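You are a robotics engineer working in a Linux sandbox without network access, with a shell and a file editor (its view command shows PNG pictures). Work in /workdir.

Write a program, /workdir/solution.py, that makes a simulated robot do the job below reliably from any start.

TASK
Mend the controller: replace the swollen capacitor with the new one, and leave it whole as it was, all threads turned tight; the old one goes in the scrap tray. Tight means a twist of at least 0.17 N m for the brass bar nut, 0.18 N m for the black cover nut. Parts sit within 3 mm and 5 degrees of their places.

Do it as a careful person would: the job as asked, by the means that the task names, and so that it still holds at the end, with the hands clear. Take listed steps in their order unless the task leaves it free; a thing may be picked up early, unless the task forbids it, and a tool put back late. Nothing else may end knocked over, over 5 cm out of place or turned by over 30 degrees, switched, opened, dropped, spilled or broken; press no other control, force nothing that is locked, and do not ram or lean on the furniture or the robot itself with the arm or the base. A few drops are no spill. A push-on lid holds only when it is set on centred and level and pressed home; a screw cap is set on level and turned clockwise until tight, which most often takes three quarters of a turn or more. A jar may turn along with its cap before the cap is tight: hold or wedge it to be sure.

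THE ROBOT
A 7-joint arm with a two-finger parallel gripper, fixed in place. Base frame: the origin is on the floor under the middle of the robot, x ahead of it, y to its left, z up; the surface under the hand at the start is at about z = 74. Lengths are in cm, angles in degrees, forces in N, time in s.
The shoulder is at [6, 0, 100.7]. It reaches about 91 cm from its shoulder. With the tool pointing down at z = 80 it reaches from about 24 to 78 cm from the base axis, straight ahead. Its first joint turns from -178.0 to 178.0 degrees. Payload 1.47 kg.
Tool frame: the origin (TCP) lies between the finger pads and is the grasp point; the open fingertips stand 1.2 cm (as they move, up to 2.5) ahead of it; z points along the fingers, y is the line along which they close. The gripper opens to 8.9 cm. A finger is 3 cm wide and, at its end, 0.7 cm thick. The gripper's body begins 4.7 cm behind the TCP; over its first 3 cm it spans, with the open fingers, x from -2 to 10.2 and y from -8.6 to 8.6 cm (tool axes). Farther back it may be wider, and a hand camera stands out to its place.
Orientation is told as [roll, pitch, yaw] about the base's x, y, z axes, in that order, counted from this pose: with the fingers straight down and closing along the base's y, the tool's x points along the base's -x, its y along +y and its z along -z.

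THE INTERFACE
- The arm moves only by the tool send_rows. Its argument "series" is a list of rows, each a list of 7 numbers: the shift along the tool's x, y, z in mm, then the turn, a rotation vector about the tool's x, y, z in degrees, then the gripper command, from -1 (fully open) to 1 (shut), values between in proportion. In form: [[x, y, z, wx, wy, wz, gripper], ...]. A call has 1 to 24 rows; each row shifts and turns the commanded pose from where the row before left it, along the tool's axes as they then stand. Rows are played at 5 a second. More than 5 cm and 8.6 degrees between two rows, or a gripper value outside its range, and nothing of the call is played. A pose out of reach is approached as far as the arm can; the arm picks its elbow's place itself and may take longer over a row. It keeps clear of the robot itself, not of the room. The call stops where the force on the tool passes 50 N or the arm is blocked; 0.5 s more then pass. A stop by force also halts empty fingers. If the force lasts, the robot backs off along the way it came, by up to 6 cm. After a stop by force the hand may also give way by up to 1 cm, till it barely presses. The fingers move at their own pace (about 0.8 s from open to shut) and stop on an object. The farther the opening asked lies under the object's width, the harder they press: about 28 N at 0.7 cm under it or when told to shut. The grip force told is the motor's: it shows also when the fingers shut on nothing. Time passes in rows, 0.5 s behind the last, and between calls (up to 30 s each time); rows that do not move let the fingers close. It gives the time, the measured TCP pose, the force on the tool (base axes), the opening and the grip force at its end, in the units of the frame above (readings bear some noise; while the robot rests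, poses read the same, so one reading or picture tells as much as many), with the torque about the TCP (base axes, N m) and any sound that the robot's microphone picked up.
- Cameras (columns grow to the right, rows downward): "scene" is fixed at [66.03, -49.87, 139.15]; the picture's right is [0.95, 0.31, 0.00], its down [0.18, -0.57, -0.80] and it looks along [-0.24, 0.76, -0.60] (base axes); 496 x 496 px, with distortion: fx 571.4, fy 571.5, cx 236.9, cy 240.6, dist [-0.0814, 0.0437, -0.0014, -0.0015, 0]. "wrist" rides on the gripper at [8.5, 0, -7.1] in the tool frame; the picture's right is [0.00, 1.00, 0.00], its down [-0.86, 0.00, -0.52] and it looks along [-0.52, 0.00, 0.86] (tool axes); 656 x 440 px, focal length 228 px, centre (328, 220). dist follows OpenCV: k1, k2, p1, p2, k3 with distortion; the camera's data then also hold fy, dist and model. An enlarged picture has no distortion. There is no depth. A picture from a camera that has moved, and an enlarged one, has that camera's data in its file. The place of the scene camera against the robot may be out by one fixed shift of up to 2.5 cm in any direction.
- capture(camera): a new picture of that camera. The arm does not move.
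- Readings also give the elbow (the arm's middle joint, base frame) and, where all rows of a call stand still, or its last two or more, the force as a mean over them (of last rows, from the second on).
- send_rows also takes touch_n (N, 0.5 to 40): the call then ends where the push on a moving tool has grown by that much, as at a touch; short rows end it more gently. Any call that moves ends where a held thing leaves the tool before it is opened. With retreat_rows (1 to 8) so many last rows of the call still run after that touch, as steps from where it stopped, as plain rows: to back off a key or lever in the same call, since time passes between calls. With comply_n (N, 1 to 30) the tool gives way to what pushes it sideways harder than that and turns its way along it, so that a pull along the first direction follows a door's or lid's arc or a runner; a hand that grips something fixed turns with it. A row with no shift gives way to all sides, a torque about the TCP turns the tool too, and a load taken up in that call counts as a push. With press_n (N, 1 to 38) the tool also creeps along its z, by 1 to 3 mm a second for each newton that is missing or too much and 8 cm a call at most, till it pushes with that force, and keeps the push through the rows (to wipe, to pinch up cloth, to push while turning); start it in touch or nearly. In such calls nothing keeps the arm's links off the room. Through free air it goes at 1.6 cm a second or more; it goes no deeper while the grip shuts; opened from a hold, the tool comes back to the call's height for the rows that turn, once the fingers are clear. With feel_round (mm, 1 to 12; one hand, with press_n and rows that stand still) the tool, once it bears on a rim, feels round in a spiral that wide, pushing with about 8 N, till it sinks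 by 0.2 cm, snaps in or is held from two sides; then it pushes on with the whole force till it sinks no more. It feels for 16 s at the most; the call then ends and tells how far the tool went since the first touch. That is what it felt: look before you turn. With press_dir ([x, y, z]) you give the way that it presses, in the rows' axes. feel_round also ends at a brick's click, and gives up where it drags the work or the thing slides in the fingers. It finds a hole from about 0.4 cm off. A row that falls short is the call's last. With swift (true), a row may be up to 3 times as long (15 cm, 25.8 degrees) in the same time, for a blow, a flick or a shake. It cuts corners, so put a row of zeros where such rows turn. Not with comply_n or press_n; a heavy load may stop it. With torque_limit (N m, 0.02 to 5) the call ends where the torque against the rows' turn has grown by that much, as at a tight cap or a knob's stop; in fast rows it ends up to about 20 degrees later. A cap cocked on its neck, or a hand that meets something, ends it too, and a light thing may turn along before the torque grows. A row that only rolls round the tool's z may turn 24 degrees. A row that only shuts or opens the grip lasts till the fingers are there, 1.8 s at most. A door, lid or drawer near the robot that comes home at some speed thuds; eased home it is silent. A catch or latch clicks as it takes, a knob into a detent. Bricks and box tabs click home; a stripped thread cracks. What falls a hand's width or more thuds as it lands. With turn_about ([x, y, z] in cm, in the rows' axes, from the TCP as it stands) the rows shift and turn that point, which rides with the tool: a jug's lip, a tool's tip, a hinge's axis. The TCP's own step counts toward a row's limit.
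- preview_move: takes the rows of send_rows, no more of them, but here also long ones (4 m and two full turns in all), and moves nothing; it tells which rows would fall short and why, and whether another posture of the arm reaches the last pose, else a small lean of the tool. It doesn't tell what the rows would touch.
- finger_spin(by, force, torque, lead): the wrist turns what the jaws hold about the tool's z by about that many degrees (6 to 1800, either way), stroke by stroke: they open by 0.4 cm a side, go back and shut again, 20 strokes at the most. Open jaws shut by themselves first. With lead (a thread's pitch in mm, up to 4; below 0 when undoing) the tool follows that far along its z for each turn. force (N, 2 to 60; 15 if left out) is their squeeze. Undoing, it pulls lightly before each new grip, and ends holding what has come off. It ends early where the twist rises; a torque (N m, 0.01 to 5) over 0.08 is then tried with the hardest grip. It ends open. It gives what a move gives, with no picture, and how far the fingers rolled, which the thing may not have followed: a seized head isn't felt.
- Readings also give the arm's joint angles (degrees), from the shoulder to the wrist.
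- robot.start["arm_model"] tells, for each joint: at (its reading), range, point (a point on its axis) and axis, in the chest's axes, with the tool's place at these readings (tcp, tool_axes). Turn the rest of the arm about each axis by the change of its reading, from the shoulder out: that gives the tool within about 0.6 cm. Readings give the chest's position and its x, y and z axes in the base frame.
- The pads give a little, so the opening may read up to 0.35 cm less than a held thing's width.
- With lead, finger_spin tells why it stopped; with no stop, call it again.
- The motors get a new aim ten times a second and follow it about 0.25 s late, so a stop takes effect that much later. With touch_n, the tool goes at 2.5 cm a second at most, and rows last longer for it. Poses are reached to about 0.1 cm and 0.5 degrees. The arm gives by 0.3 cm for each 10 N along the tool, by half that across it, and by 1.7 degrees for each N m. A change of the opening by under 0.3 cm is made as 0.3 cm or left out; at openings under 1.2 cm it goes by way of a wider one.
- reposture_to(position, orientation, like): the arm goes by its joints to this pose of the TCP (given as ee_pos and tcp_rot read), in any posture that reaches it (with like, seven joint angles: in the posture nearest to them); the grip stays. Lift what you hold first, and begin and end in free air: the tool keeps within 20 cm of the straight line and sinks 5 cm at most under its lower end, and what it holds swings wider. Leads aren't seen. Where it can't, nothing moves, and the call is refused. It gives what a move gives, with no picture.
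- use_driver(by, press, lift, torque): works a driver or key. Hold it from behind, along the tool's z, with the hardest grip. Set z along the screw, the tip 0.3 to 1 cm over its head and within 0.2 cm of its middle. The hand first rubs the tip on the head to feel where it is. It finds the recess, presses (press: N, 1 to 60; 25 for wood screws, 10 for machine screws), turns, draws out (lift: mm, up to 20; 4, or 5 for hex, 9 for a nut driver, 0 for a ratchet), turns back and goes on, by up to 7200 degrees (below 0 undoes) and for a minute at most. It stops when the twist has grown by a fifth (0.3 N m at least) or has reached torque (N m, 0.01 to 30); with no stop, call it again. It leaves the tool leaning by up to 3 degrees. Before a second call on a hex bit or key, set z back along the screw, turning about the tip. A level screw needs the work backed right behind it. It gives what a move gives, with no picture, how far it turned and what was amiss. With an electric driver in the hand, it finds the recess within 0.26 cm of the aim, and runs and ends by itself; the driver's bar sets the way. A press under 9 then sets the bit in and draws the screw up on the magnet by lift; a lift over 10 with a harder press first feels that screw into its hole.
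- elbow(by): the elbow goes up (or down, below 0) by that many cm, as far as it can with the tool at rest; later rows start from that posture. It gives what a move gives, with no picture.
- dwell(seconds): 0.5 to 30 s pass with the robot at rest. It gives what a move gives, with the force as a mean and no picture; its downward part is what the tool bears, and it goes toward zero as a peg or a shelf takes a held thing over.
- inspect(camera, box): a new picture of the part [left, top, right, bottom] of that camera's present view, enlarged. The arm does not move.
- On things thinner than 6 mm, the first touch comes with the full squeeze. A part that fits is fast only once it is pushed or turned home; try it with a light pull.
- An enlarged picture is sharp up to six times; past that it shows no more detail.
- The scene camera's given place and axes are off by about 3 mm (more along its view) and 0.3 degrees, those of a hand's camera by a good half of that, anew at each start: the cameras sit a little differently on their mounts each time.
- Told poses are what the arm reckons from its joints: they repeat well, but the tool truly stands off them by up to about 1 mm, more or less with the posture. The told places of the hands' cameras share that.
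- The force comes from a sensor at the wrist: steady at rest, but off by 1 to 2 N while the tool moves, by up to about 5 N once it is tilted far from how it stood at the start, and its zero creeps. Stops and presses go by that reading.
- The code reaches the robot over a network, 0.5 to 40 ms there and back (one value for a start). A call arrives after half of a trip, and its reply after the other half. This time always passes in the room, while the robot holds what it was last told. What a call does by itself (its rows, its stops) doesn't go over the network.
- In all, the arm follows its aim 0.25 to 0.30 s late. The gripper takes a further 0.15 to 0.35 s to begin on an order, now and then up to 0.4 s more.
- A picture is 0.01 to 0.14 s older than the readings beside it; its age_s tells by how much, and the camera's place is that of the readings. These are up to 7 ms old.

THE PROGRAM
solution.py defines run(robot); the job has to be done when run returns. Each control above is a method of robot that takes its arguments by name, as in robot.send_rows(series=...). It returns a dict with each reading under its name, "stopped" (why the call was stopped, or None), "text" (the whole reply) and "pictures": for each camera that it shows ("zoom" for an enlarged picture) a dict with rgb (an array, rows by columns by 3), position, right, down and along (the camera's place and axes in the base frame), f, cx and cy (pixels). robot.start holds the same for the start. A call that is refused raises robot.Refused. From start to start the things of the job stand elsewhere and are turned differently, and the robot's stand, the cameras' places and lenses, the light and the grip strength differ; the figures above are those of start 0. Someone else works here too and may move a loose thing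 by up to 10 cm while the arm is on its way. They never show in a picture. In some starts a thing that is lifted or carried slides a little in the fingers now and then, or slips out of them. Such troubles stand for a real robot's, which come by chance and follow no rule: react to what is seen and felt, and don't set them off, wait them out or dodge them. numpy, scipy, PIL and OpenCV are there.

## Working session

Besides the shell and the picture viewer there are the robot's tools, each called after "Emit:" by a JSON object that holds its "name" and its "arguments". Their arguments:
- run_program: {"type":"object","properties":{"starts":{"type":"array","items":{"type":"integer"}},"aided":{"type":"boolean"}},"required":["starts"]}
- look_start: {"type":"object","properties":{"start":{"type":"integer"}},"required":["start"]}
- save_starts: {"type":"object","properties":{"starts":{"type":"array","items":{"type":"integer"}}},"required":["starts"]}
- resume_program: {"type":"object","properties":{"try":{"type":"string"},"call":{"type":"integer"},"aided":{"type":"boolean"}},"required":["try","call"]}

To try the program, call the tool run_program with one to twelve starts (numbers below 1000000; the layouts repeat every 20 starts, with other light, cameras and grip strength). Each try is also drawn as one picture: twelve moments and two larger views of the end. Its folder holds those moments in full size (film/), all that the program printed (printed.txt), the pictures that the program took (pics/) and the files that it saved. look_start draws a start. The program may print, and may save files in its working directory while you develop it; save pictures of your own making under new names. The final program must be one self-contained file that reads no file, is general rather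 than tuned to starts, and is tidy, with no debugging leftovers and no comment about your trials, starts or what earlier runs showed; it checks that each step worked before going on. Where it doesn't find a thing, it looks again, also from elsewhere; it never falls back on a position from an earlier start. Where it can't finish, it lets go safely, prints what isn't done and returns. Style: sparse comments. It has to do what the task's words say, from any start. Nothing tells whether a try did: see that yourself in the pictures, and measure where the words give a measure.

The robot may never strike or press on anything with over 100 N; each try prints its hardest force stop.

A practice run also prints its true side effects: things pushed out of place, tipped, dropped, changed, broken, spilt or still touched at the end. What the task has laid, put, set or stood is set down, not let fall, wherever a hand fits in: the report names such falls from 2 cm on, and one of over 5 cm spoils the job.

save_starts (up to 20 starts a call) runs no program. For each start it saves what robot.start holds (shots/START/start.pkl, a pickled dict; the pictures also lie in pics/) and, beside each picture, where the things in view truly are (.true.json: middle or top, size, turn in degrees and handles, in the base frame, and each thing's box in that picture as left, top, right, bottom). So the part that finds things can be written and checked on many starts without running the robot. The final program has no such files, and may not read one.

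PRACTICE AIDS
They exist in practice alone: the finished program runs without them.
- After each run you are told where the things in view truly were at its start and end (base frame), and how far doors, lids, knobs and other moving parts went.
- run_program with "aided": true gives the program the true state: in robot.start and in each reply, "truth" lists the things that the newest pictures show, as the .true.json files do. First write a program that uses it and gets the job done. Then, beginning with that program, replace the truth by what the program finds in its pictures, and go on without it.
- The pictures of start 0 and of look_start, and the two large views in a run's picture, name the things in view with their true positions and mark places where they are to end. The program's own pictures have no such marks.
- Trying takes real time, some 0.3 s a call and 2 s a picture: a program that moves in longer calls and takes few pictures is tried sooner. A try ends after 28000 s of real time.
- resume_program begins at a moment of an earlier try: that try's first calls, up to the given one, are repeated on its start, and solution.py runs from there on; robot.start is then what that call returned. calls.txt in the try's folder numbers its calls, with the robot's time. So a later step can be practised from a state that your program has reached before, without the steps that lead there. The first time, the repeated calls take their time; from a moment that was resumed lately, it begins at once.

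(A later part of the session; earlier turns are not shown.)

Emit:
{"name": "run_program", "arguments": {"starts": [302,303,304,306,307,310,312,317], "aided": true}}

```text
start 302: the program ran to its end; ended at 1820 s after 1042 calls; force stops 0; side effects: none; picture: runs/032_start302/film.png
truly, at the start (base frame, cm): new capacitor middle [56.8, -33.2, 77.5], turned 7.0 degrees; controller cover middle [49.6, -10.8, 81.1], turned -83.0 degrees; black cover nut middle [50.2, -16.3, 85.5], turned -83.0 degrees; scrap tray top [42.0, -36.4, 75.3], turned -83.0 degrees; controller chassis middle [49.6, -10.8, 80.1], turned -83.0 degrees; blue kit board middle [46.5, -10.2, 76.0], turned -83.0 degrees; scrap tray middle [42.0, -36.4, 76.6], turned -83.0 degrees; controller leaflet middle [78.0, -11.2, 87.3], turned -82.0 degrees
truly, at the end (base frame, cm): controller cover middle [49.6, -10.8, 81.1], turned -83.0 degrees; black cover nut middle [50.2, -16.2, 85.5], turned 60.0 degrees; swollen capacitor middle [42.2, -36.8, 77.6], turned 7.0 degrees; scrap tray top [42.0, -36.4, 75.3], turned -83.0 degrees; controller chassis middle [49.6, -10.8, 80.1], turned -83.0 degrees; scrap tray middle [42.0, -36.4, 76.6], turned -83.0 degrees; blue kit board middle [46.5, -10.1, 76.0], turned -83.0 degrees; controller leaflet middle [78.0, -11.2, 87.3], turned -82.0 degrees
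While taking off the cover nut: the cover nut slipped out.
While scrapping the swollen capacitor: the swollen capacitor slipped out.
While fitting the new capacitor: the new capacitor slipped out.
The controller is mended.
time 1820.0 calls 1042 cpu 355

start 303: the program ran to its end; ended at 3668 s after 1558 calls; force stops 0; side effects: none; picture: runs/032_start303/film.png
truly, at the start (base frame, cm): new capacitor middle [64.7, 23.0, 77.5], turned 42.0 degrees; controller cover middle [45.9, 37.2, 81.1], turned -48.0 degrees; black cover nut middle [49.6, 33.1, 85.5], turned -48.0 degrees; scrap tray top [54.5, 11.9, 75.3], turned -48.0 degrees; scrap tray middle [54.5, 11.9, 76.6], turned -48.0 degrees; blue kit board middle [43.0, 35.9, 76.0], turned -48.0 degrees; controller chassis middle [45.9, 37.2, 80.1], turned -48.0 degrees
truly, at the end (base frame, cm): new capacitor middle [64.7, 23.0, 77.5], turned 42.0 degrees; red clamp bar middle [43.3, 37.8, 81.4], turned -48.0 degrees; controller cover middle [30.0, 58.0, 80.5], turned -48.0 degrees; brass bar nut middle [14.5, 9.1, 5.7], turned -56.0 degrees; black cover nut middle [54.7, 24.4, 75.9], turned 175.0 degrees; swollen capacitor middle [42.5, 38.7, 78.1], turned 42.0 degrees; scrap tray top [54.5, 11.9, 75.3], turned -48.0 degrees; short return bend middle [18.7, 86.2, 76.7], turned -48.0 degrees; short return bend middle [22.8, 89.9, 76.7], turned -48.0 degrees; controller chassis middle [45.9, 37.2, 80.1], turned -48.0 degrees; blue kit board middle [43.0, 35.9, 76.0], turned -48.0 degrees; short return bend middle [13.6, 91.9, 76.7], turned -48.0 degrees
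While taking off the cover nut: the cover nut slipped out.
While taking off the bar nut: the bar nut slipped out.
While taking off the bar nut: the bar nut was not found.
While taking off the bar nut: the bar nut was not found.
While taking off the bar nut: the bar nut was not found.
While taking off the bar nut: the bar nut was not found.
Not done: taking off the bar nut, taking off the clamp bar, scrapping the swollen capacitor, fitting the new capacitor, fitting the clamp bar, fitting the bar nut, fitting the cover, fitting the cover nut.
time 3667.8 calls 1558 cpu 1227

start 304: the program ran to its end; ended at 960 s after 490 calls; force stops 0; side effects: none; picture: runs/032_start304/film.png
truly, at the start (base frame, cm): new capacitor middle [64.6, 17.5, 77.5], turned 50.0 degrees; controller cover middle [44.1, 29.1, 81.1], turned -40.0 degrees; black cover nut middle [48.3, 25.5, 85.5], turned -40.0 degrees; scrap tray top [55.9, 5.2, 75.3], turned -40.0 degrees; controller chassis middle [44.1, 29.1, 80.1], turned -40.0 degrees; blue kit board middle [41.4, 27.5, 76.0], turned -40.0 degrees; scrap tray middle [55.9, 5.2, 76.6], turned -40.0 degrees
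truly, at the end (base frame, cm): new capacitor middle [64.6, 17.5, 77.5], turned 50.0 degrees; red clamp bar middle [36.2, 19.0, 76.4], turned -96.0 degrees; controller cover middle [25.7, 47.6, 80.5], turned -40.0 degrees; brass bar nut middle [39.9, 16.1, 75.7], turned 38.0 degrees; black cover nut middle [54.9, 17.6, 75.9], turned 119.0 degrees; swollen capacitor middle [40.6, 30.2, 78.1], turned 50.0 degrees; scrap tray top [55.9, 5.2, 75.3], turned -40.0 degrees; blue kit board middle [41.4, 27.5, 76.0], turned -40.0 degrees; controller chassis middle [44.1, 29.1, 80.1], turned -40.0 degrees; scrap tray middle [55.9, 5.2, 76.6], turned -40.0 degrees
While taking off the clamp bar: the clamp bar slipped out.
While taking off the clamp bar: the fingers did not get hold of the clamp bar.
While taking off the clamp bar: the fingers did not get hold of the clamp bar.
While taking off the clamp bar: the fingers did not get hold of the clamp bar.
While taking off the clamp bar: the fingers did not get hold of the clamp bar.
Not done: taking off the clamp bar, scrapping the swollen capacitor, fitting the new capacitor, fitting the clamp bar, fitting the bar nut, fitting the cover, fitting the cover nut.
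time 960.0 calls 490 cpu 169

start 306: the program ran to its end; ended at 1557 s after 950 calls; force stops 0; side effects: none; picture: runs/032_start306/film.png
truly, at the start (base frame, cm): new capacitor middle [65.2, 9.4, 77.5], turned 42.0 degrees; controller cover middle [46.5, 23.7, 81.1], turned -48.0 degrees; black cover nut middle [50.1, 19.6, 85.5], turned -48.0 degrees; scrap tray top [54.9, -1.6, 75.3], turned -48.0 degrees; controller chassis middle [46.5, 23.7, 80.1], turned -48.0 degrees; blue kit board middle [43.6, 22.5, 76.0], turned -48.0 degrees; scrap tray middle [54.9, -1.6, 76.6], turned -48.0 degrees
truly, at the end (base frame, cm): controller cover middle [46.3, 23.9, 81.1], turned -49.0 degrees; black cover nut middle [50.0, 19.7, 85.5], turned -69.0 degrees; swollen capacitor middle [55.2, -2.2, 77.6], turned 42.0 degrees; scrap tray top [54.8, -1.6, 75.3], turned -48.0 degrees; controller chassis middle [46.3, 23.8, 80.1], turned -49.0 degrees; scrap tray middle [54.8, -1.6, 76.6], turned -48.0 degrees; blue kit board middle [43.5, 22.5, 76.0], turned -48.0 degrees; controller leaflet middle [68.6, 38.8, 87.3], turned -48.0 degrees
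While fitting the new capacitor: the new capacitor slipped out.
While fitting the new capacitor: the new capacitor did not go down to its place.
The controller is mended.
time 1557.4 calls 950 cpu 258

start 307: the program ran to its end; ended at 5081 s after 2108 calls; force stops 0; side effects: none; picture: runs/032_start307/film.png
truly, at the start (base frame, cm): new capacitor middle [76.2, 17.3, 77.5], turned 47.0 degrees; controller cover middle [56.3, 29.9, 81.1], turned -43.0 degrees; black cover nut middle [60.3, 26.2, 85.5], turned -43.0 degrees; scrap tray top [66.9, 5.5, 75.3], turned -43.0 degrees; scrap tray middle [66.9, 5.5, 76.6], turned -43.0 degrees
truly, at the end (base frame, cm): new capacitor middle [52.7, 31.3, 78.1], turned 46.0 degrees; red clamp bar middle [53.7, 30.4, 81.4], turned -44.0 degrees; controller cover middle [38.8, 49.5, 80.5], turned -43.0 degrees; black cover nut middle [66.1, 17.7, 75.9], turned 108.0 degrees; swollen capacitor middle [67.3, 4.7, 77.6], turned 46.0 degrees; scrap tray top [66.9, 5.5, 75.3], turned -43.0 degrees; scrap tray middle [66.9, 5.5, 76.6], turned -43.0 degrees; controller chassis middle [56.3, 30.0, 80.1], turned -43.0 degrees; blue kit board middle [53.5, 28.5, 76.0], turned -43.0 degrees
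While taking off the clamp bar: the clamp bar slipped out.
While scrapping the swollen capacitor: the swollen capacitor slipped out.
While fitting the clamp bar: the clamp bar slipped out.
While fitting the bar nut: the bar nut slipped out.
While fitting the bar nut: the bar nut was not found.
While fitting the bar nut: the bar nut was not found.
While fitting the bar nut: the bar nut was not found.
While fitting the bar nut: the bar nut was not found.
Not done: fitting the bar nut, fitting the cover, fitting the cover nut.
time 5080.6 calls 2108 cpu 1542

start 310: the program ran to its end; ended at 1702 s after 807 calls; force stops 0; side effects: none; picture: runs/032_start310/film.png
truly, at the start (base frame, cm): new capacitor middle [67.1, 9.8, 77.5], turned 41.0 degrees; controller cover middle [48.5, 24.2, 81.1], turned -49.0 degrees; black cover nut middle [52.1, 20.1, 85.5], turned -49.0 degrees; scrap tray top [56.7, -1.1, 75.3], turned -49.0 degrees; controller chassis middle [48.5, 24.2, 80.1], turned -49.0 degrees; scrap tray middle [56.7, -1.1, 76.6], turned -49.0 degrees; blue kit board middle [45.6, 23.0, 76.0], turned -49.0 degrees
truly, at the end (base frame, cm): new capacitor middle [52.0, 28.7, 78.7], turned -117.0 degrees; red clamp bar middle [33.8, 19.6, 75.9], turned -139.0 degrees; controller cover middle [32.7, 45.2, 80.5], turned -49.0 degrees; brass bar nut middle [42.2, 12.2, 75.7], turned -108.0 degrees; black cover nut middle [57.1, 11.2, 75.9], turned 17.0 degrees; swollen capacitor middle [57.0, -1.8, 77.6], turned 42.0 degrees; controller chassis middle [48.4, 24.3, 80.1], turned -49.0 degrees; controller leaflet middle [66.6, 44.7, 87.3], turned -59.0 degrees; blue kit board middle [45.5, 23.0, 76.0], turned -49.0 degrees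; scrap tray middle [56.7, -1.1, 76.6], turned -49.0 degrees
While taking off the cover nut: the cover nut slipped out.
While taking off the bar nut: the bar nut slipped out.
While fitting the new capacitor: the new capacitor slipped out.
While fitting the new capacitor: the fingers did not get hold of the new capacitor.
While fitting the new capacitor: the fingers did not get hold of the new capacitor.
While fitting the new capacitor: the fingers did not get hold of the new capacitor.
While fitting the new capacitor: the fingers did not get hold of the new capacitor.
Not done: fitting the new capacitor, fitting the clamp bar, fitting the bar nut, fitting the cover, fitting the cover nut.
time 1702.0 calls 807 cpu 499

start 312: the program ran to its end; ended at 4104 s after 2060 calls; force stops 0; side effects: none; picture: runs/032_start312/film.png
truly, at the start (base frame, cm): new capacitor middle [76.6, 19.1, 77.5], turned 44.0 degrees; controller cover middle [57.4, 32.7, 81.1], turned -46.0 degrees; black cover nut middle [61.2, 28.7, 85.5], turned -46.0 degrees; scrap tray top [66.7, 7.7, 75.3], turned -46.0 degrees
truly, at the end (base frame, cm): controller cover middle [57.6, 32.7, 81.1], turned -47.0 degrees; black cover nut middle [61.3, 28.7, 85.5], turned -55.0 degrees; swollen capacitor middle [67.5, 7.3, 77.6], turned 45.0 degrees; scrap tray top [66.9, 7.6, 75.3], turned -46.0 degrees; controller chassis middle [57.5, 32.7, 80.1], turned -46.0 degrees; scrap tray middle [66.9, 7.6, 76.6], turned -46.0 degrees; blue kit board middle [54.6, 31.4, 76.0], turned -46.0 degrees; controller leaflet middle [76.9, 51.1, 87.3], turned -45.0 degrees
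While taking off the cover: the cover slipped out.
While taking off the bar nut: the bar nut slipped out.
While scrapping the swollen capacitor: the swollen capacitor slipped out.
While fitting the new capacitor: the new capacitor slipped out.
While fitting the new capacitor: the new capacitor did not go down to its place.
While fitting the new capacitor: the new capacitor slipped out.
While fitting the clamp bar: the clamp bar slipped out.
While fitting the clamp bar: the fingers did not get hold of the clamp bar.
While fitting the clamp bar: the fingers did not get hold of the clamp bar.
While fitting the bar nut: the bar nut slipped out.
The controller is mended.
time 4104.1 calls 2057 cpu 1082

start 317: the program ran to its end; ended at 2792 s after 1477 calls; force stops 0; side effects: none; picture: runs/032_start317/film.png
truly, at the start (base frame, cm): new capacitor middle [72.5, 26.3, 77.5], turned 44.0 degrees; controller cover middle [53.2, 39.7, 81.1], turned -46.0 degrees; black cover nut middle [57.0, 35.8, 85.5], turned -46.0 degrees; scrap tray top [62.7, 14.8, 75.3], turned -46.0 degrees
truly, at the end (base frame, cm): controller cover middle [53.0, 39.8, 81.1], turned -46.0 degrees; black cover nut middle [56.9, 35.8, 85.5], turned -67.0 degrees; swollen capacitor middle [63.0, 14.3, 77.6], turned 44.0 degrees; scrap tray top [62.7, 14.8, 75.3], turned -46.0 degrees; controller chassis middle [53.1, 39.7, 80.1], turned -46.0 degrees; scrap tray middle [62.7, 14.8, 76.6], turned -46.0 degrees; blue kit board middle [50.3, 38.4, 76.0], turned -46.0 degrees; controller leaflet middle [69.7, 58.7, 87.3], turned -41.0 degrees
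While taking off the bar nut: the bar nut slipped out.
While taking off the bar nut: the bar nut slipped out.
While taking off the clamp bar: the clamp bar slipped out.
While fitting the new capacitor: the new capacitor slipped out.
While fitting the new capacitor: the new capacitor slipped out.
While fitting the clamp bar: the fingers did not get hold of the clamp bar.
The controller is mended.
time 2791.6 calls 1477 cpu 680
```

```bash
cd /workdir && ls dev runs | head -100 && wc -l dev/*.py && cat dev/a_head.py dev/b_arm.py
```

```text
dev:
__pycache__
a_head.py
b_arm.py
ba.pkl
ba.py
c_shape.py
clean.py
collect.py
d_parts.py
e_view.py
ed.py
ex1.py
ex_flip.py
ex_settle.py
f_hand.py
g_eye.py
gb.py
h_job.py
lg.sh
lib0.py
lib1.py
mk.sh
models.py
mont.py
old
pm.py
rect.py
rv.py
st.py
vd.py
x_drop.py
x_resume.py
xb.py
z_dev.py

runs:
002_start0
003_start0
004_start0
005_start0
006_start0
007_start0
008_start0
009_start0
010_start0
011_start0
012_start0
013_start0
014_start0
015_start1
015_start15
016_start1
017_start1
018_start1
019_start15
020_start10
020_start11
020_start12
020_start13
020_start2
020_start3
020_start4
020_start5
020_start6
020_start7
020_start8
020_start9
021_start6
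022_start0
022_start10
023_start0
023_start5
024_start101
024_start102
024_start103
024_start104
024_start106
024_start107
024_start108
024_start109
024_start110
024_start112
024_start114
024_start117
025_start101
025_start102
025_start103
025_start106
025_start108
025_start109
026_start101
026_start102
026_start103
026_start104
026_start106
026_start107
026_start109
026_start112
027_start102
   120 dev/a_head.py
   101 dev/b_arm.py
    67 dev/ba.py
    86 dev/c_shape.py
  1188 dev/clean.py
   237 dev/collect.py
   217 dev/d_parts.py
   155 dev/e_view.py
     6 dev/ed.py
    33 dev/ex1.py
    49 dev/ex_flip.py
    27 dev/ex_settle.py
   110 dev/f_hand.py
   157 dev/g_eye.py
    16 dev/gb.py
   242 dev/h_job.py
    51 dev/lib0.py
    80 dev/lib1.py
    45 dev/models.py
    13 dev/mont.py
    15 dev/pm.py
    27 dev/rect.py
    28 dev/rv.py
    13 dev/st.py
    22 dev/vd.py
    25 dev/x_drop.py
    20 dev/x_resume.py
    28 dev/xb.py
   105 dev/z_dev.py
  3283 total
"""Replaces the swollen capacitor of the controller and closes the controller again.

Lengths are in cm and angles in degrees. Poses are 4 x 4 matrices in the robot's base frame.
"""
from contextlib import suppress
from functools import cached_property, partial

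import cv2
import numpy as np
from scipy import ndimage
from scipy.spatial.transform import Rotation

UP = np.array([0.0, 0.0, 1.0])
TOOL_DOWN = np.diag([-1.0, 1.0, -1.0, 1.0])
SHOULDER = np.array([6.0, 0.0, 100.7])
LONGEST_SPAN = 63.6
FULL_OPENING = 8.9
BOARD_HEIGHT = 74.9
OUTLOOK_HEIGHT = 106.0
CLEARANCE = 1.5
THREAD_LEAD = 0.1
THREAD_LENGTH = 0.65
LEAST_THREAD_TURN = 1300
MOST_THREAD_TURN = 3600
TIGHT = 0.22
GOOD_SUPPORT = 0.35
NUDGES = 0.2 * np.array([(0, 0, 0), (1, 0, 0), (-1, 0, 0), (0, 1, 0), (0, -1, 0)])

# Ranges of hue, saturation and brightness.
COLOURS = {
    'yellow': ((30, 64), (0.42, 1), (0.1, 1)),
    'brass': ((30, 90), (0.2, 1), (0.05, 1)),
    'red': ((345, 365), (0.45, 1), (0.1, 1)),
    'orange': ((4, 24), (0.55, 1), (0.15, 1)),
    'black': ((0, 360), (0, 0.23), (0, 0.46)),
    'pale': ((0, 360), (0, 0.24), (0.25, 1)),
    'blue': ((195, 230), (0.2, 0.65), (0.15, 1)),
}


class Trouble(Exception):
    """A step did not work and may be tried again."""


def pose(xyz=(0, 0, 0), yaw=0.0, rotvec=None):
    matrix = np.eye(4)
    matrix[:3, :3] = Rotation.from_rotvec((0, 0, yaw) if rotvec is None else rotvec, degrees=True).as_matrix()
    matrix[:3, 3] = xyz
    return matrix


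def inverse(matrix):
    return np.linalg.inv(matrix)


def apply(matrix, points):
    return np.asarray(points, float) @ matrix[:3, :3].T + matrix[:3, 3]


def shifted(matrix, by):
    return pose(by) @ matrix


def turned(matrix, rotvec):
    """Turns a pose about its own origin by a rotation vector in base axes."""
    return pose(matrix[:3, 3], rotvec=rotvec) @ shifted(matrix, -matrix[:3, 3])


def tipped(angle):
    return pose(rotvec=(0, angle, 0))


def pitched(matrix, angle):
    """Raises the y axis of a pose by that angle."""
    return turned(matrix, angle * unit(np.cross(matrix[:3, 1], UP)))


def at_height(matrix, z):
    return shifted(matrix, (0, 0, z - matrix[2, 3]))


def rotvec_of(matrix):
    return Rotation.from_matrix(matrix[:3, :3]).as_rotvec(degrees=True)


def yaw_of(matrix):
    return np.degrees(np.arctan2(-matrix[0, 1], matrix[1, 1]))


def tilt_of(matrix):
    return np.degrees(np.arccos(np.clip(matrix[2, 2], -1, 1)))


def distance(a, b):
    return np.linalg.norm(a[:3, 3] - b[:3, 3])


def gap(a, b):
    """Like distance, but a turn of ten degrees counts as much as a centimetre."""
    return np.linalg.norm((a - b) * (4, 4, 4, 1))


def wrap(angle, period=360.0):
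    return (angle + period / 2) % period - period / 2


def unit(vectors):
    return vectors / np.maximum(np.linalg.norm(vectors, axis=-1, keepdims=True), 1e-9)


def lattice(x, y, z=(0,)):
    return np.stack(np.meshgrid(x, y, z, indexing='ij'), -1).reshape(-1, 3).astype(float)


def steps(radius, step):
    return step * np.arange(-round(radius / step), round(radius / step) + 1)


def pointing_down(xyz, yaw):
    return pose(xyz, yaw) @ TOOL_DOWN


def forearm_span(tool):
    """The least distance from the shoulder to the wrist's bend at this pose."""
    x, y, z = apply(inverse(tool), SHOULDER)
    return np.hypot(np.hypot(x, y) - 7.6, z + 24.7)


def within_reach(tool):
    while forearm_span(tool) > LONGEST_SPAN:
        tool = shifted(tool, 0.1 * unit((SHOULDER - tool[:3, 3]) * (1, 1, 0)))
    return tool


def bearing(place):
    x, y, _ = place[:3, 3] - SHOULDER
    return np.degrees(np.arctan2(y, x))


def wrist_at(tool):
    """The last joint's angle with the arm in its plain posture."""
    return wrap(bearing(tool) - yaw_of(tool) - 180)


class Arm:
    """Turns goal poses into rows."""

    def __init__(self, robot):
        self.robot = robot
        self.read(robot.start)
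        self.opening = self.width

    def read(self, reply):
        turn = Rotation.from_euler('xyz', reply['tcp_rot'], degrees=True).as_rotvec(degrees=True)
        self.tool = pose(reply['ee_pos'], rotvec=turn) @ TOOL_DOWN
        self.width, self.joints = reply['grip_width'], reply['joint angles']
        self.twist, self.text = reply['ft_torque'][2], reply.get('text') or ''
        return not reply.get('stopped') and 'out of reach' not in self.text

    def row(self, change=np.eye(4)):
        command = np.clip(1 - 2 * self.opening / FULL_OPENING, -1, 1)
        return [float(value) for value in (*change[:3, 3] * 10, *rotvec_of(change), command)]

    def play(self, rows, **options):
        """Sends the rows and tells whether all of them were played."""
        return all(self.read(self.robot.send_rows(series=rows[first:first + 24], **options))
                   for first in range(0, len(rows), 24))

    def turn_to(self, goal):
        """The change of yaw that gets to the goal without passing the last joint's stop."""
        turn = wrap(yaw_of(goal) - yaw_of(self.tool))
        return turn + 360 * round((self.joints[6] - wrist_at(goal) - turn) / 360)

    def path(self, goal, step):
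        start = self.tool
        turn, shift = self.turn_to(goal), goal[:3, 3] - start[:3, 3]
        lean = rotvec_of(pose(yaw=-turn) @ goal @ inverse(start))
        count = int(max(np.linalg.norm(shift) / step, (abs(turn) + np.linalg.norm(lean)) / 8.4)) + 1
        return [within_reach(shifted(turned(turned(start, share * lean), share * turn * UP), share * shift))
                for share in np.arange(1, count + 1) / count]

    def go(self, goal, step=3.0, **options):
        poses = [self.tool, *self.path(goal, step)]
        return self.play([self.row(inverse(a) @ b) for a, b in zip(poses, poses[1:])], **options)

    def feel(self, goal, force, step=0.15):
        """Goes toward the goal; a touch counts once it is felt twice at one spot. Tells whether the way was free."""
        touched = None
        for _ in range(8):
            if self.go(goal, step, touch_n=force):
                return True
            if touched is not None and distance(touched, self.tool) < 0.15:
                break
            touched, step = self.tool, 0.15
        return False

    def glide(self, goal, force=10):
        if not self.feel(goal, force, step=1.0):
            raise Trouble('the hand met something')

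    def roll_rows(self, by, lead=0.0):
        count = int(abs(by) / 23) + 1
        return [self.row(pose((0, 0, lead * by / 360 / count), by / count))] * count

    def roll(self, by, lead=0.0, **options):
        return self.play(self.roll_rows(by, lead), **options)

    def grip(self, opening):
        self.opening = opening
        self.play([self.row()])

    def rest(self, seconds=0.5):
        self.read(self.robot.dwell(seconds=seconds))

    def untwist(self):
        """Brings the arm back into its plain posture, high in free air."""
        self.glide(at_height(self.tool, OUTLOOK_HEIGHT + 6))
        swing = float(bearing(self.tool))
        with suppress(self.robot.Refused):
            self.read(self.robot.reposture_to(position=self.tool[:3, 3].tolist(), orientation=[0, 0, wrap(swing - 90)],
                                              like=[swing, 0, 0, 100, 0, 80, -90]))
```

```bash
cd /workdir && cat dev/c_shape.py dev/d_parts.py dev/e_view.py
```

```text
class Solid:
    """A prism over a convex outline, with samples of its edges and of its surface."""

    def __init__(self, corners, heights, frame=np.eye(4), colour=None, drawn=True):
        corners = np.c_[corners, np.zeros(len(corners))]
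        sides = np.roll(corners, -1, 0) - corners
        outward = unit(np.cross(sides, UP))
        normals = np.vstack([outward, -UP, UP])
        self.normals = normals @ frame[:3, :3].T
        self.limits = np.r_[(outward * corners).sum(1), -heights[0], heights[1]] + self.normals @ frame[:3, 3]
        self.corners = apply(frame, np.concatenate([corners + z * UP for z in heights]))
        self.colour, self.drawn, self.flat = colour, drawn, heights[0] == heights[1]

        ends = np.r_[0, np.cumsum(np.linalg.norm(sides, axis=1))]
        count = int(14 * np.sqrt(ends[-1]))
        stations = (np.arange(count) + 0.5) * ends[-1] / count
        side = np.searchsorted(ends, stations) - 1
        along = unit(sides)[side]
        ring = corners[side] + (stations - ends[side])[:, None] * along
        levels = np.linspace(*heights, int(np.ptp(heights) * count / ends[-1]) + 2)[1:-1]
        # An edge sample holds a point, the edge's direction and two normals. It shows if just one faces the eye.
        edges = [np.stack([ring + z * UP, along, along, -along], 1) for z in set(heights)]
        edges += [np.stack([corners + z * UP, 0 * corners + UP, outward, np.roll(outward, 1, 0)], 1) for z in levels]
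        self.edges = np.concatenate(edges) @ frame[:3, :3].T
        self.edges[:, 0] += frame[:3, 3]
        inner = (ring + 0.3 * (corners.mean(0) - ring))[::2]
        skin = [inner + z * UP for z in set(heights)] + [ring[::2] + z * UP for z in levels[1::3]]
        self.skin = apply(frame, np.concatenate(skin))

    def entry(self, starts, ways):
        """The share of each way after which it enters the solid, or infinity."""
        rates = ways @ self.normals.T + 1e-12
        shares = (self.limits - 0.02 - starts @ self.normals.T) / rates
        first = np.where(rates < 0, shares, 0).max(1).clip(0)
        last = np.where(rates > 0, shares, 1).min(1).clip(None, 1)
        return np.where(first < last, first, np.inf)


def block(x, y, z, **options):
    (x0, x1), (y0, y1) = sorted(x), sorted(y)
    return Solid([(x0, y0), (x1, y0), (x1, y1), (x0, y1)], z, **options)


def drum(radius, z, centre=(0, 0), **options):
    angles = np.linspace(0, 2 * np.pi, 48, endpoint=False)
    return Solid(centre + radius * np.c_[np.cos(angles), np.sin(angles)], z, **options)


def first_hit(bodies, starts, ends):
    """How far along each line the first of the bodies, given as (solids, pose), is met."""
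    starts, ends = np.broadcast_arrays(starts, ends)
    shares = np.full(len(starts), np.inf)
    for solids, place in bodies:
        local, ways = apply(inverse(place), starts), (ends - starts) @ place[:3, :3]
        for solid in solids:
            shares = np.minimum(shares, solid.entry(local, ways))
    return shares


def surface(solids):
    return np.concatenate([points for solid in solids for points in (solid.corners, solid.edges[:, 0])])


class Relief:
    """The heights of bodies seen from above, widened by a margin."""

    def __init__(self, bodies, margin):
        heights = np.full((1600, 1600), BOARD_HEIGHT, np.float32)
        hulls = [apply(place, solid.corners) for solids, place in bodies for solid in solids if not solid.flat]
        for hull in sorted(hulls, key=lambda corners: corners[:, 2].max()):
            cv2.fillConvexPoly(heights, cv2.convexHull(self.cells(hull)), hull[:, 2].max())
        self.heights = cv2.dilate(heights, np.ones([2 * round(8 * margin) + 1] * 2, np.uint8))

    @staticmethod
    def cells(points):
        return np.rint(8 * points[..., :2] + 800).astype(np.int32).clip(0, 1599)

    def depths(self, points):
        cells = self.cells(points)
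        return self.heights[cells[..., 1], cells[..., 0]] - points[..., 2]

    def settle(self, points, place):
        """Raises or lowers a body until it just rests on the relief."""
        return shifted(place, self.depths(apply(place, points)).max() * UP)


def nut_solids(radius, height, colour):
    top = height / 2
    return [drum(radius - 0.09, (top, top)), drum(0.32, (top, top)), drum(0.8, (-top, 0.5 - top)),
            drum(0.4, (-top, -top)), drum(radius, (0.62 - top, top - 0.15), colour=colour),
            drum(radius - 0.09, (0.5 - top, top), colour=colour, drawn=False)]


def capacitor_solids():
    along_y = pose(rotvec=(-90, 0, 0))
    cups = [drum(0.62, (4.4, 4.9), (x, 0), frame=along_y) for x in (-1.1, 1.1)]
    return [*cups, block((-1.2, 1.2), (4.9, 5.7), (0, 0), drawn=False),
            drum(2.26, (-4.4, 4.4), frame=along_y), drum(2.26, (-2, 2), frame=along_y, colour='pale')]


def walls(x, y, thickness, height):
    return [wall for side in (-1, 1) for wall in (
        block((-x, x), (side * y, side * (y - thickness)), (0, height), drawn=False),
        block((side * x, side * (x - thickness)), (-y, y), (0, height), drawn=False))]


def chassis_solids():
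    plate = (-11.6, 11.6), (-8.6, 8.6)
    solids = [block(*plate, (0, 0.52), drawn=False), block(*plate, (0.52, 0.52), colour='pale'),
              block((-9.35, -4.65), (4.35, 6.3), (0.5, 4.6)), block((-8.4, -5.6), (3.5, 7.1), (0.5, 4), drawn=False),
              block((4.6, 9.47), (3.05, 6.55), (0.5, 4.7), colour='black'), block((5.05, 9.13), (4.35, 6.25), (4.7, 4.7)),
              block((5.04, 9.84), (-6.62, -4.62), (0.5, 1.9)), block((1.1, 3), (-3.58, 0.58), (0.5, 2.3)),
              block((-9.07, -8.63), (-2.7, -0.3), (0.5, 3.9)), *walls(10.7, 7.7, 0.3, 2.0)]
    for centre, shoulder, top in ((5.5, 0), 9.3, 10.37), ((-2.2, -5.7), 5.5, 6.67), ((-2.2, 2.7), 5.5, 6.67):
        solids += [drum(0.48, (0.5, shoulder), centre, drawn=False), drum(0.29, (shoulder, top), centre)]
    return solids


def cover_solids():
    return [block((-11, 11), (-8, 8), (0, 9), drawn=False), block((-11, 11), (-8, 8), (9, 9), colour='pale'),
            block((-7.49, 1.49), (-6.48, -3.12), (9, 9), colour='yellow'), drum(0.45, (9, 9), (5.5, 0)),
            block((-5, 1), (-0.7, 0.7), (9, 11.2), drawn=False)]


def bar_solids():
    return [block((-1.1, 1.1), (-5.51, 5.51), (-1, -0.71), colour='red'),
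            block((-0.6, 0.6), (-1.5, 1.5), (-0.7, 0.95), colour='red', drawn=False),
            block((-0.58, 0.58), (-1.48, 1.48), (0.95, 0.95)),
            drum(0.4, (-0.71, -0.71), (0, -4.2)), drum(0.4, (-0.71, -0.71), (0, 4.2))]


def tray_solids():
    return [block((-7.93, 7.93), (-4.92, 4.92), (3.35, 3.35)), *walls(7.9, 4.9, 0.3, 3.35),
            block((-7.6, 7.6), (-4.6, 4.6), (0, 0.4), colour='orange', drawn=False)]


def cradle_solids():
    return [block((x - 0.4, x + 0.4), (y - 0.45, y + 0.45), (-2.6, 0.5)) for x in (-2.8, 2.8) for y in (-2.8, 3.4)]


def bench_solids():
    """The table, the kit board, and steps that take in the room in which the leaflet leans."""
    return [block((-60, 60), (-22, 45), (-20, -1)), block((-36, 34), (-17, 11), (-2, -0.1)),
            *[block((-25, 40), (12.5 + 0.55 * z, 45), (0, z + 5)) for z in range(0, 25, 5)]]


def finger_solids(opening):
    tip = np.interp(opening, [0, 2.4, 3.2, 4.5, 6, 7.5, 8.9], [2.45, 2.53, 2.5, 2.36, 2.14, 1.76, 1.25])
    layers = [(1.31, -0.03, 0.09, 4, 0.28), (1.58, 0.09, 0.71, 4, 0.29), (1.28, 0.71, 1.18, 4, 1.73), (1.7, 0.3, 2.6, 7, 3.3)]
    return [block((-x, x), (side * (opening / 2 + inner), side * (opening / 2 + outer)), (tip - back, tip - front),
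                  drawn=back == 4) for side in (-1, 1) for x, inner, outer, back, front in layers]


def hand_points(opening):
    palm = lattice(np.linspace(-2, 10.2, 26), np.linspace(-8.6, 8.6, 36), [-4.7])
    knuckles = lattice((-1.5, 0, 1.5), (-opening / 2 - 2.6, opening / 2 + 2.6), [-1])
    links = np.linspace(knuckles, lattice((-1.5, 0, 1.5), (-7.4, 7.4), [-4.7]), 6)
    return np.vstack([surface(finger_solids(opening))[::2], *links, palm])


class Part:
    """A thing of the job, which is seated, held, parked or astray.

    It can lie at several attitudes, turned about its y axis. For each, symmetry tells the turn about the vertical
    after which it is the same. Grasps count from its foot, the seat and the parking spot from the chassis.
    """

    def __init__(self, name, solids, seat=None, parking=None, grasps=(), symmetry=None, good_match=0.42):
        self.name, self.solids, self.seat, self.parking, self.good_match = name, solids, seat, parking, good_match
        self.grasps, self.symmetry = grasps, symmetry or {0: 360}
        self.attitudes, self.points = list(self.symmetry), surface(solids)
        self.size = np.linalg.norm(self.points[:, :2], axis=1).max()
        self.fine_step, self.coarse_step = 0.14 + 0.012 * self.size, 0.18 + 0.05 * self.size
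        self.place, self.state = None, 'parked' if seat is None else 'seated'

    @property
    def attitude(self):
        return min(self.attitudes, key=lambda angle: tilt_of(self.place @ tipped(-angle)))

    @property
    def yaws(self):
        return range(0, 360, self.symmetry[self.attitude])

    @property
    def foot(self):
        return self.place @ inverse(self.stance(self.attitude))

    def stance(self, attitude):
        return shifted(tipped(attitude), -apply(tipped(attitude), self.points)[:, 2].min() * UP)

    def lying(self, foot):
        return [foot @ pose(yaw=yaw) @ self.stance(self.attitude) for yaw in self.yaws]

    def all_round(self, spot, attitude):
        stance = self.stance(attitude)
        return [pose(spot, yaw) @ stance for yaw in np.arange(0, self.symmetry[attitude], min(20, 70 / self.size))]

    def put(self, place):
        """Notes the place; a part that is nearly level is taken to be level."""
        self.place = place
        if tilt_of(self.foot) < min(7, 35 / self.size):
            self.place = pose(place[:3, 3], yaw_of(self.foot)) @ tipped(self.attitude)

    def doubt(self):
        if self.state == 'parked':
            self.state = 'astray'

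    def width(self, hold):
        x, y, z = apply(hold, self.points).T
        return 2 * abs(y[(abs(x) < 1.6) & (z < 2.6)]).max(initial=0)


class Nut(Part):
    def __init__(self, name, solids, seat, parking, stroke, good_match):
        grasps = [pointing_down((0, 0, 2.9), yaw) for yaw in (0, 90, 180, 270)]
        super().__init__(name, solids, pose(seat), pose(parking), grasps, {0: 30, 90: 360, 180: 30}, good_match)
        self.stroke = stroke

    def put(self, place):
        super().put(place @ pose(yaw=np.degrees(np.arctan2(-place[2, 1], -place[2, 0]))))


class Bar(Part):
    def __init__(self):
        grasps = [pointing_down((0, 0, 3.15), yaw) for yaw in (90, -90)]
        super().__init__('clamp bar', bar_solids(), pose((-2.2, -1.5, 6.55)), pose((-6, -14, 0), 90), grasps,
                         {0: 180, -106: 360, 180: 180}, good_match=0.65)

    def put(self, place):
        super().put(place @ pose(yaw=180 if place[2, 0] < 0 else 0))


class Capacitor(Part):
    def __init__(self, name, good_match):
        grasps = [pose((0, -0.5, 2.26)) @ tipped(lean) @ pointing_down((0, 0, 1.2), yaw)
                  for lean in sorted(steps(24, 3), key=abs) for yaw in (90, -90)]
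        super().__init__(name, capacitor_solids(), pose((-4.05, -1.5, 3.2), -90), pose((15.5, 5.5, 0)), grasps,
                         dict.fromkeys((0, 90, -30, 30, -60, 60, -90), 360), good_match)

    def put(self, place):
        super().put(place @ tipped(180 if place[2, 2] < 0 else 0))


class Kit:
    """The things of the job and what is known of their places."""

    def __init__(self):
        self.chassis = Part('chassis', chassis_solids(), pose())
        self.cover = Part('cover', cover_solids(), pose((0, 0, 0.6)), pose((-26, 2, 0)),
                          [pointing_down((-0.7, 0, 11.9), yaw) for yaw in (0, 180)])
        self.bar = Bar()
        self.cover_nut = Nut('cover nut', nut_solids(1.6, 2.0, 'black'), (5.5, 0, 10.6), (15.5, -2, 0),
                             stroke=240, good_match=0.5)
        self.bar_nut = Nut('bar nut', nut_solids(1.25, 1.7, 'brass'), (-2.2, -5.7, 6.7), (5, -12.5, 0),
                           stroke=84, good_match=0.6)
        self.old = Capacitor('swollen capacitor', good_match=0.5)
        self.new = Capacitor('new capacitor', good_match=0.6)
        self.new.state = 'parked'
        self.tray = Part('scrap tray', tray_solids(), symmetry={0: 180})
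        self.cradle, self.bench = Part('cradle', cradle_solids()), Part('bench', bench_solids())
        self.parts = list(vars(self).values())

    @property
    def controller(self):
        """The part that shows where the controller stands."""
        return self.cover if self.cover.state == 'seated' else self.chassis

    def heading(self, part):
        """The yaw along the bench."""
        return bearing(part.place) - 90 if self.chassis.place is None else yaw_of(self.chassis.place)

    def seat(self, part):
        return self.chassis.place @ part.seat

    def note(self, part, place):
        part.put(place)
        if part is self.controller:
            chassis = pose((*place[:2, 3], BOARD_HEIGHT), yaw_of(place))
            for other in self.parts:
                if other.state == 'seated':
                    other.place = chassis @ other.seat

    def bodies(self, *without):
        return [(part.solids, part.place) for part in self.parts if part.place is not None and part not in without]

    def has_room(self, part, points):
        """Tells for each point whether it lies over the bench and outside the other things."""
        if self.bench.place is None:
            return np.full(len(points), True)
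        over_bench = np.all(abs(apply(inverse(self.bench.place), points)[:, :2] + (0, 4)) < (44, 18), axis=1)
        return over_bench & np.isinf(first_hit(self.bodies(part), points, points))

    def plausibility(self, part, place):
        """Falls from one to zero as the part would sink into the table or into other things."""
        if self.bench.place is None:
            return float(abs(place[2, 3] - BOARD_HEIGHT) < 3 and tilt_of(place) < 10)
        points = apply(place, part.points) + 0.4 * UP
        return 1.0 if part.state == 'seated' else np.isinf(first_hit(self.bodies(part), points, points)).mean() ** 3

    def relief(self, *without, margin=0.0):
        return Relief(self.bodies(*without), margin)


class View:
    """A picture with its camera, and the bodies that are known to stand in its way."""

    def __init__(self, picture, correction=(0, 0, 0), gains=1.0, screens=()):
        self.lens = np.array([[picture['f'], 0, picture['cx'] - 0.5],
                              [0, picture.get('fy', picture['f']), picture['cy'] - 0.5], [0, 0, 1]])
        self.rgb = np.ascontiguousarray(picture['rgb'], np.uint8)
        if picture.get('dist') is not None:
            self.rgb = cv2.undistort(self.rgb, self.lens, np.asarray(picture['dist'], float))
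        self.eye = np.add(picture['position'], correction)
        self.axes = np.array([picture['right'], picture['down'], picture['along']])
        self.size, self.gains, self.screens = np.array(self.rgb.shape[1::-1]), gains, screens
        self.tone = np.sqrt(self.rgb.astype(np.float32) + 4)

    def project(self, points):
        pixels = (points - self.eye) @ (self.lens @ self.axes).T
        return pixels[..., :2] / np.maximum(pixels[..., 2:], 1e-3)

    def pixel_size(self, point):
        return max((point - self.eye) @ self.axes[2], 1) / self.lens[0, 0]

    def lookup(self, image, points, *layers):
        pixels = np.rint(self.project(points)).astype(int)
        return image[(pixels[..., 1].clip(0, image.shape[0] - 1), pixels[..., 0].clip(0, image.shape[1] - 1), *layers)]

    def frames(self, points):
        pixels = self.project(points)
        return np.all((pixels > 3) & (pixels < self.size - 4), axis=1)

    def shows(self, points, body):
        in_front = (points - self.eye) @ self.axes[2] < 1.02 * self.lookup(self.screen_depths, points)
        return self.frames(points) & in_front & np.isinf(first_hit([body], points, self.eye))

    @cached_property
    def screen_depths(self):
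        columns, rows = (np.arange(2, length, 4) for length in self.size)
        ends = self.eye + 200 * lattice(columns, rows, [1]) @ inverse(self.lens @ self.axes).T
        return np.kron(200 * first_hit(self.screens, self.eye, ends).reshape(len(columns), -1).T, np.ones((4, 4)))

    @cached_property
    def colours(self):
        """One mask for each of the named colours."""
        hsv = cv2.cvtColor(cv2.blur(np.float32(self.rgb * self.gains / 255).clip(0, 1), (3, 3)), cv2.COLOR_RGB2HSV)
        return np.dstack([((hsv[..., 0] - hue[0]) % 360 <= hue[1] - hue[0])
                          & (cv2.inRange(hsv, (0, saturation[0], value[0]), (361, saturation[1], value[1])) > 0)
                          for hue, saturation, value in COLOURS.values()])

    @cached_property
    def distances(self):
        """For eight directions, each pixel's distance from the nearest edge that runs that way."""
        tone = cv2.GaussianBlur(self.tone, (0, 0), 0.9)
        slopes = np.stack([cv2.Sobel(tone, -1, 1, 0), cv2.Sobel(tone, -1, 0, 1)])
        dx, dy = np.take_along_axis(slopes, np.hypot(*slopes).argmax(2)[None, ..., None], 3)[..., 0]
        edges = cv2.Canny(np.int16(100 * dx), np.int16(100 * dy), 110, 200, L2gradient=True) > 0
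        angles = np.degrees(np.arctan2(dy, dx))
        return np.dstack([cv2.distanceTransform(np.uint8(~edges | (abs(wrap(angles - angle, 180)) > 20)), cv2.DIST_L2, 3)
                          for angle in np.arange(8) * 22.5])

    def outline(self, solids, place):
        """The visible edge samples of a body, and the directions across them."""
        edges = np.concatenate([solid.edges for solid in solids if solid.drawn]) @ place[:3, :3].T
        edges[:, 0] += place[:3, 3]
        edges = edges[np.einsum('nij,nj->ni', edges[:, 2:], self.eye - edges[:, 0]).prod(1) <= 0]
        edges = edges[self.shows(edges[:, 0], (solids, place))]
        return edges[:, 0], unit(np.cross(edges[:, 1], self.eye - edges[:, 0]))

    def coloured(self, colour, points):
        return self.lookup(self.colours, points, list(COLOURS).index(colour))

    def patches(self, colour, radius, height, relief):
        """The spots on the relief over which a patch of that colour and size stands out, the clearest first."""
        line = steps(95, 0.5)
        ground = lattice(line, line)
        ground[:, 2] = relief.depths(ground)
        points = ground + height * UP
        mask = (self.frames(points) & self.coloured(colour, points)).reshape(len(line), -1).astype(np.float32)
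        contrast = ndimage.gaussian_filter(mask, radius) - ndimage.gaussian_filter(mask, 3 * radius)
        peaks = np.flatnonzero((contrast == ndimage.maximum_filter(contrast, 7)) & (contrast > 0.08))
        return ground[peaks[np.argsort(-contrast.flat[peaks])]]

    def colour_hits(self, solids, place, shifts):
        """For each visible sample of a body's surface and each shift, whether it has its due colour."""
        for solid in [solid for solid in solids if solid.colour]:
            points = apply(place, solid.skin[::3])
            yield from self.coloured(solid.colour, points[self.shows(points, (solids, place)), None] + shifts)

    def edge_hits(self, solids, place, shifts, tolerance, stride):
        """For each visible sample of a body's edges and each shift, how well it meets an edge of the picture."""
        points, across = (samples[::stride] for samples in self.outline(solids, place))
        normals = self.project(points + 0.01 * across) - self.project(points)
        layers = np.rint(np.degrees(np.arctan2(normals[:, 1], normals[:, 0])) / 22.5).astype(int) % 8
        distances = self.lookup(self.distances, points[:, None] + shifts, layers[:, None])
        return np.exp(-0.5 * (distances / np.hypot(0.8, tolerance / self.pixel_size(place[:3, 3]))) ** 2)

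    def edges_across(self, points, across, reach):
        """Offsets and strengths of the picture's edges along short lines across the samples."""
        pixel = self.pixel_size(points.mean(0))
        step = max(reach / 14, 0.6 * pixel)
        offsets = step * np.arange(-16, 17)
        along = unit(np.cross(across, self.eye - points))
        tone = cv2.GaussianBlur(self.tone, (0, 0), max(0.6, 0.5 * step / pixel))
        lines = points[:, None] + offsets[:, None] * across[:, None]
        profile = sum(cv2.remap(tone, self.project(lines + 1.5 * k * step * along[:, None]).astype(np.float32), None,
                                cv2.INTER_LINEAR, borderMode=cv2.BORDER_REPLICATE) for k in (-1, 0, 1)) / 3
        slope = np.linalg.norm(profile[:, 2:] - profile[:, :-2], axis=2)
        before, here, after = slope[:, :-2], slope[:, 1:-1], slope[:, 2:]
        peak = (here > before) & (here >= after)
        fine = 0.5 * (after - before) / np.maximum(2 * here - before - after, 1e-6)
        return offsets[2:-2] + step * fine * peak, peak * here ** 2 / (here ** 2 + 0.6), pixel


def refine(solids, place, views, spread, frame=None, reach=0.5):
    """Fits a body's edges to the pictures. Spread tells how far it may shift and turn in the frame's axes."""
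    frame = pose(place[:3, 3]) if frame is None else frame
    relative, state = inverse(frame) @ place, np.zeros(6)
    stiffness, support = np.diag(1 / np.square(spread)), 0.0
    for width in np.geomspace(reach / 2, 0.025, 7):
        slopes, offsets, strengths, widths = [], [], [], []
        for view in views:
            points, across = view.outline(solids, place)
            if len(points) < 12:
                continue
            offset, strength, pixel = view.edges_across(points, across, 3 * width)
            arms, across = apply(inverse(frame), points) - state[:3], across @ frame[:3, :3]
            slopes.append(np.c_[across, np.radians(np.cross(arms, across))])
            offsets.append(offset)
            strengths.append(strength)
            widths.append(np.full(len(points), np.hypot(width, 0.6 * pixel)))
        if not slopes:
            return place, 0.0
        slopes, offsets, strengths, widths = map(np.concatenate, (slopes, offsets, strengths, widths))
        offsets += (slopes @ state)[:, None]
        for _ in range(5):
            votes = strengths * np.exp(-0.5 * ((offsets - (slopes @ state)[:, None]) / widths[:, None]) ** 2)
            weights = votes.max(1) / (3 * widths) ** 2
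            targets = (votes ** 2 * offsets).sum(1) / ((votes ** 2).sum(1) + 1e-30)
            state = np.linalg.solve(slopes.T * weights @ slopes + stiffness, slopes.T @ (weights * targets))
        place, support = frame @ pose(state[:3], rotvec=state[3:]) @ relative, votes.max(1).mean()
    return place, support


def search(solids, guesses, views, radius, step, heights=(0,)):
    """Slides each guess about and returns (match, place) for its best spot, the best first."""
    shifts, found = lattice(steps(radius, step), steps(radius, step), heights), []
    stride = 3 if radius else 1
    for guess in guesses:
        hits = [hit for view in views for hit in view.colour_hits(solids, guess, shifts)]
        colour = sum(hits, np.zeros(len(shifts))) / max(len(hits), 5)
        likely = np.argsort(-colour)[:np.sum(colour > max(0.2, 0.7 * colour.max())).clip(1, 800)]
        hits = np.vstack([view.edge_hits(solids, guess, shifts[likely], 0.6 * step, stride) for view in views])
        match = np.sqrt(colour[likely]) * hits.sum(0) / max(len(hits), 80 * len(views) / stride)
        found.append((match.max(), shifted(guess, shifts[likely[match.argmax()]])))
    return sorted(found, key=lambda entry: -entry[0])
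```

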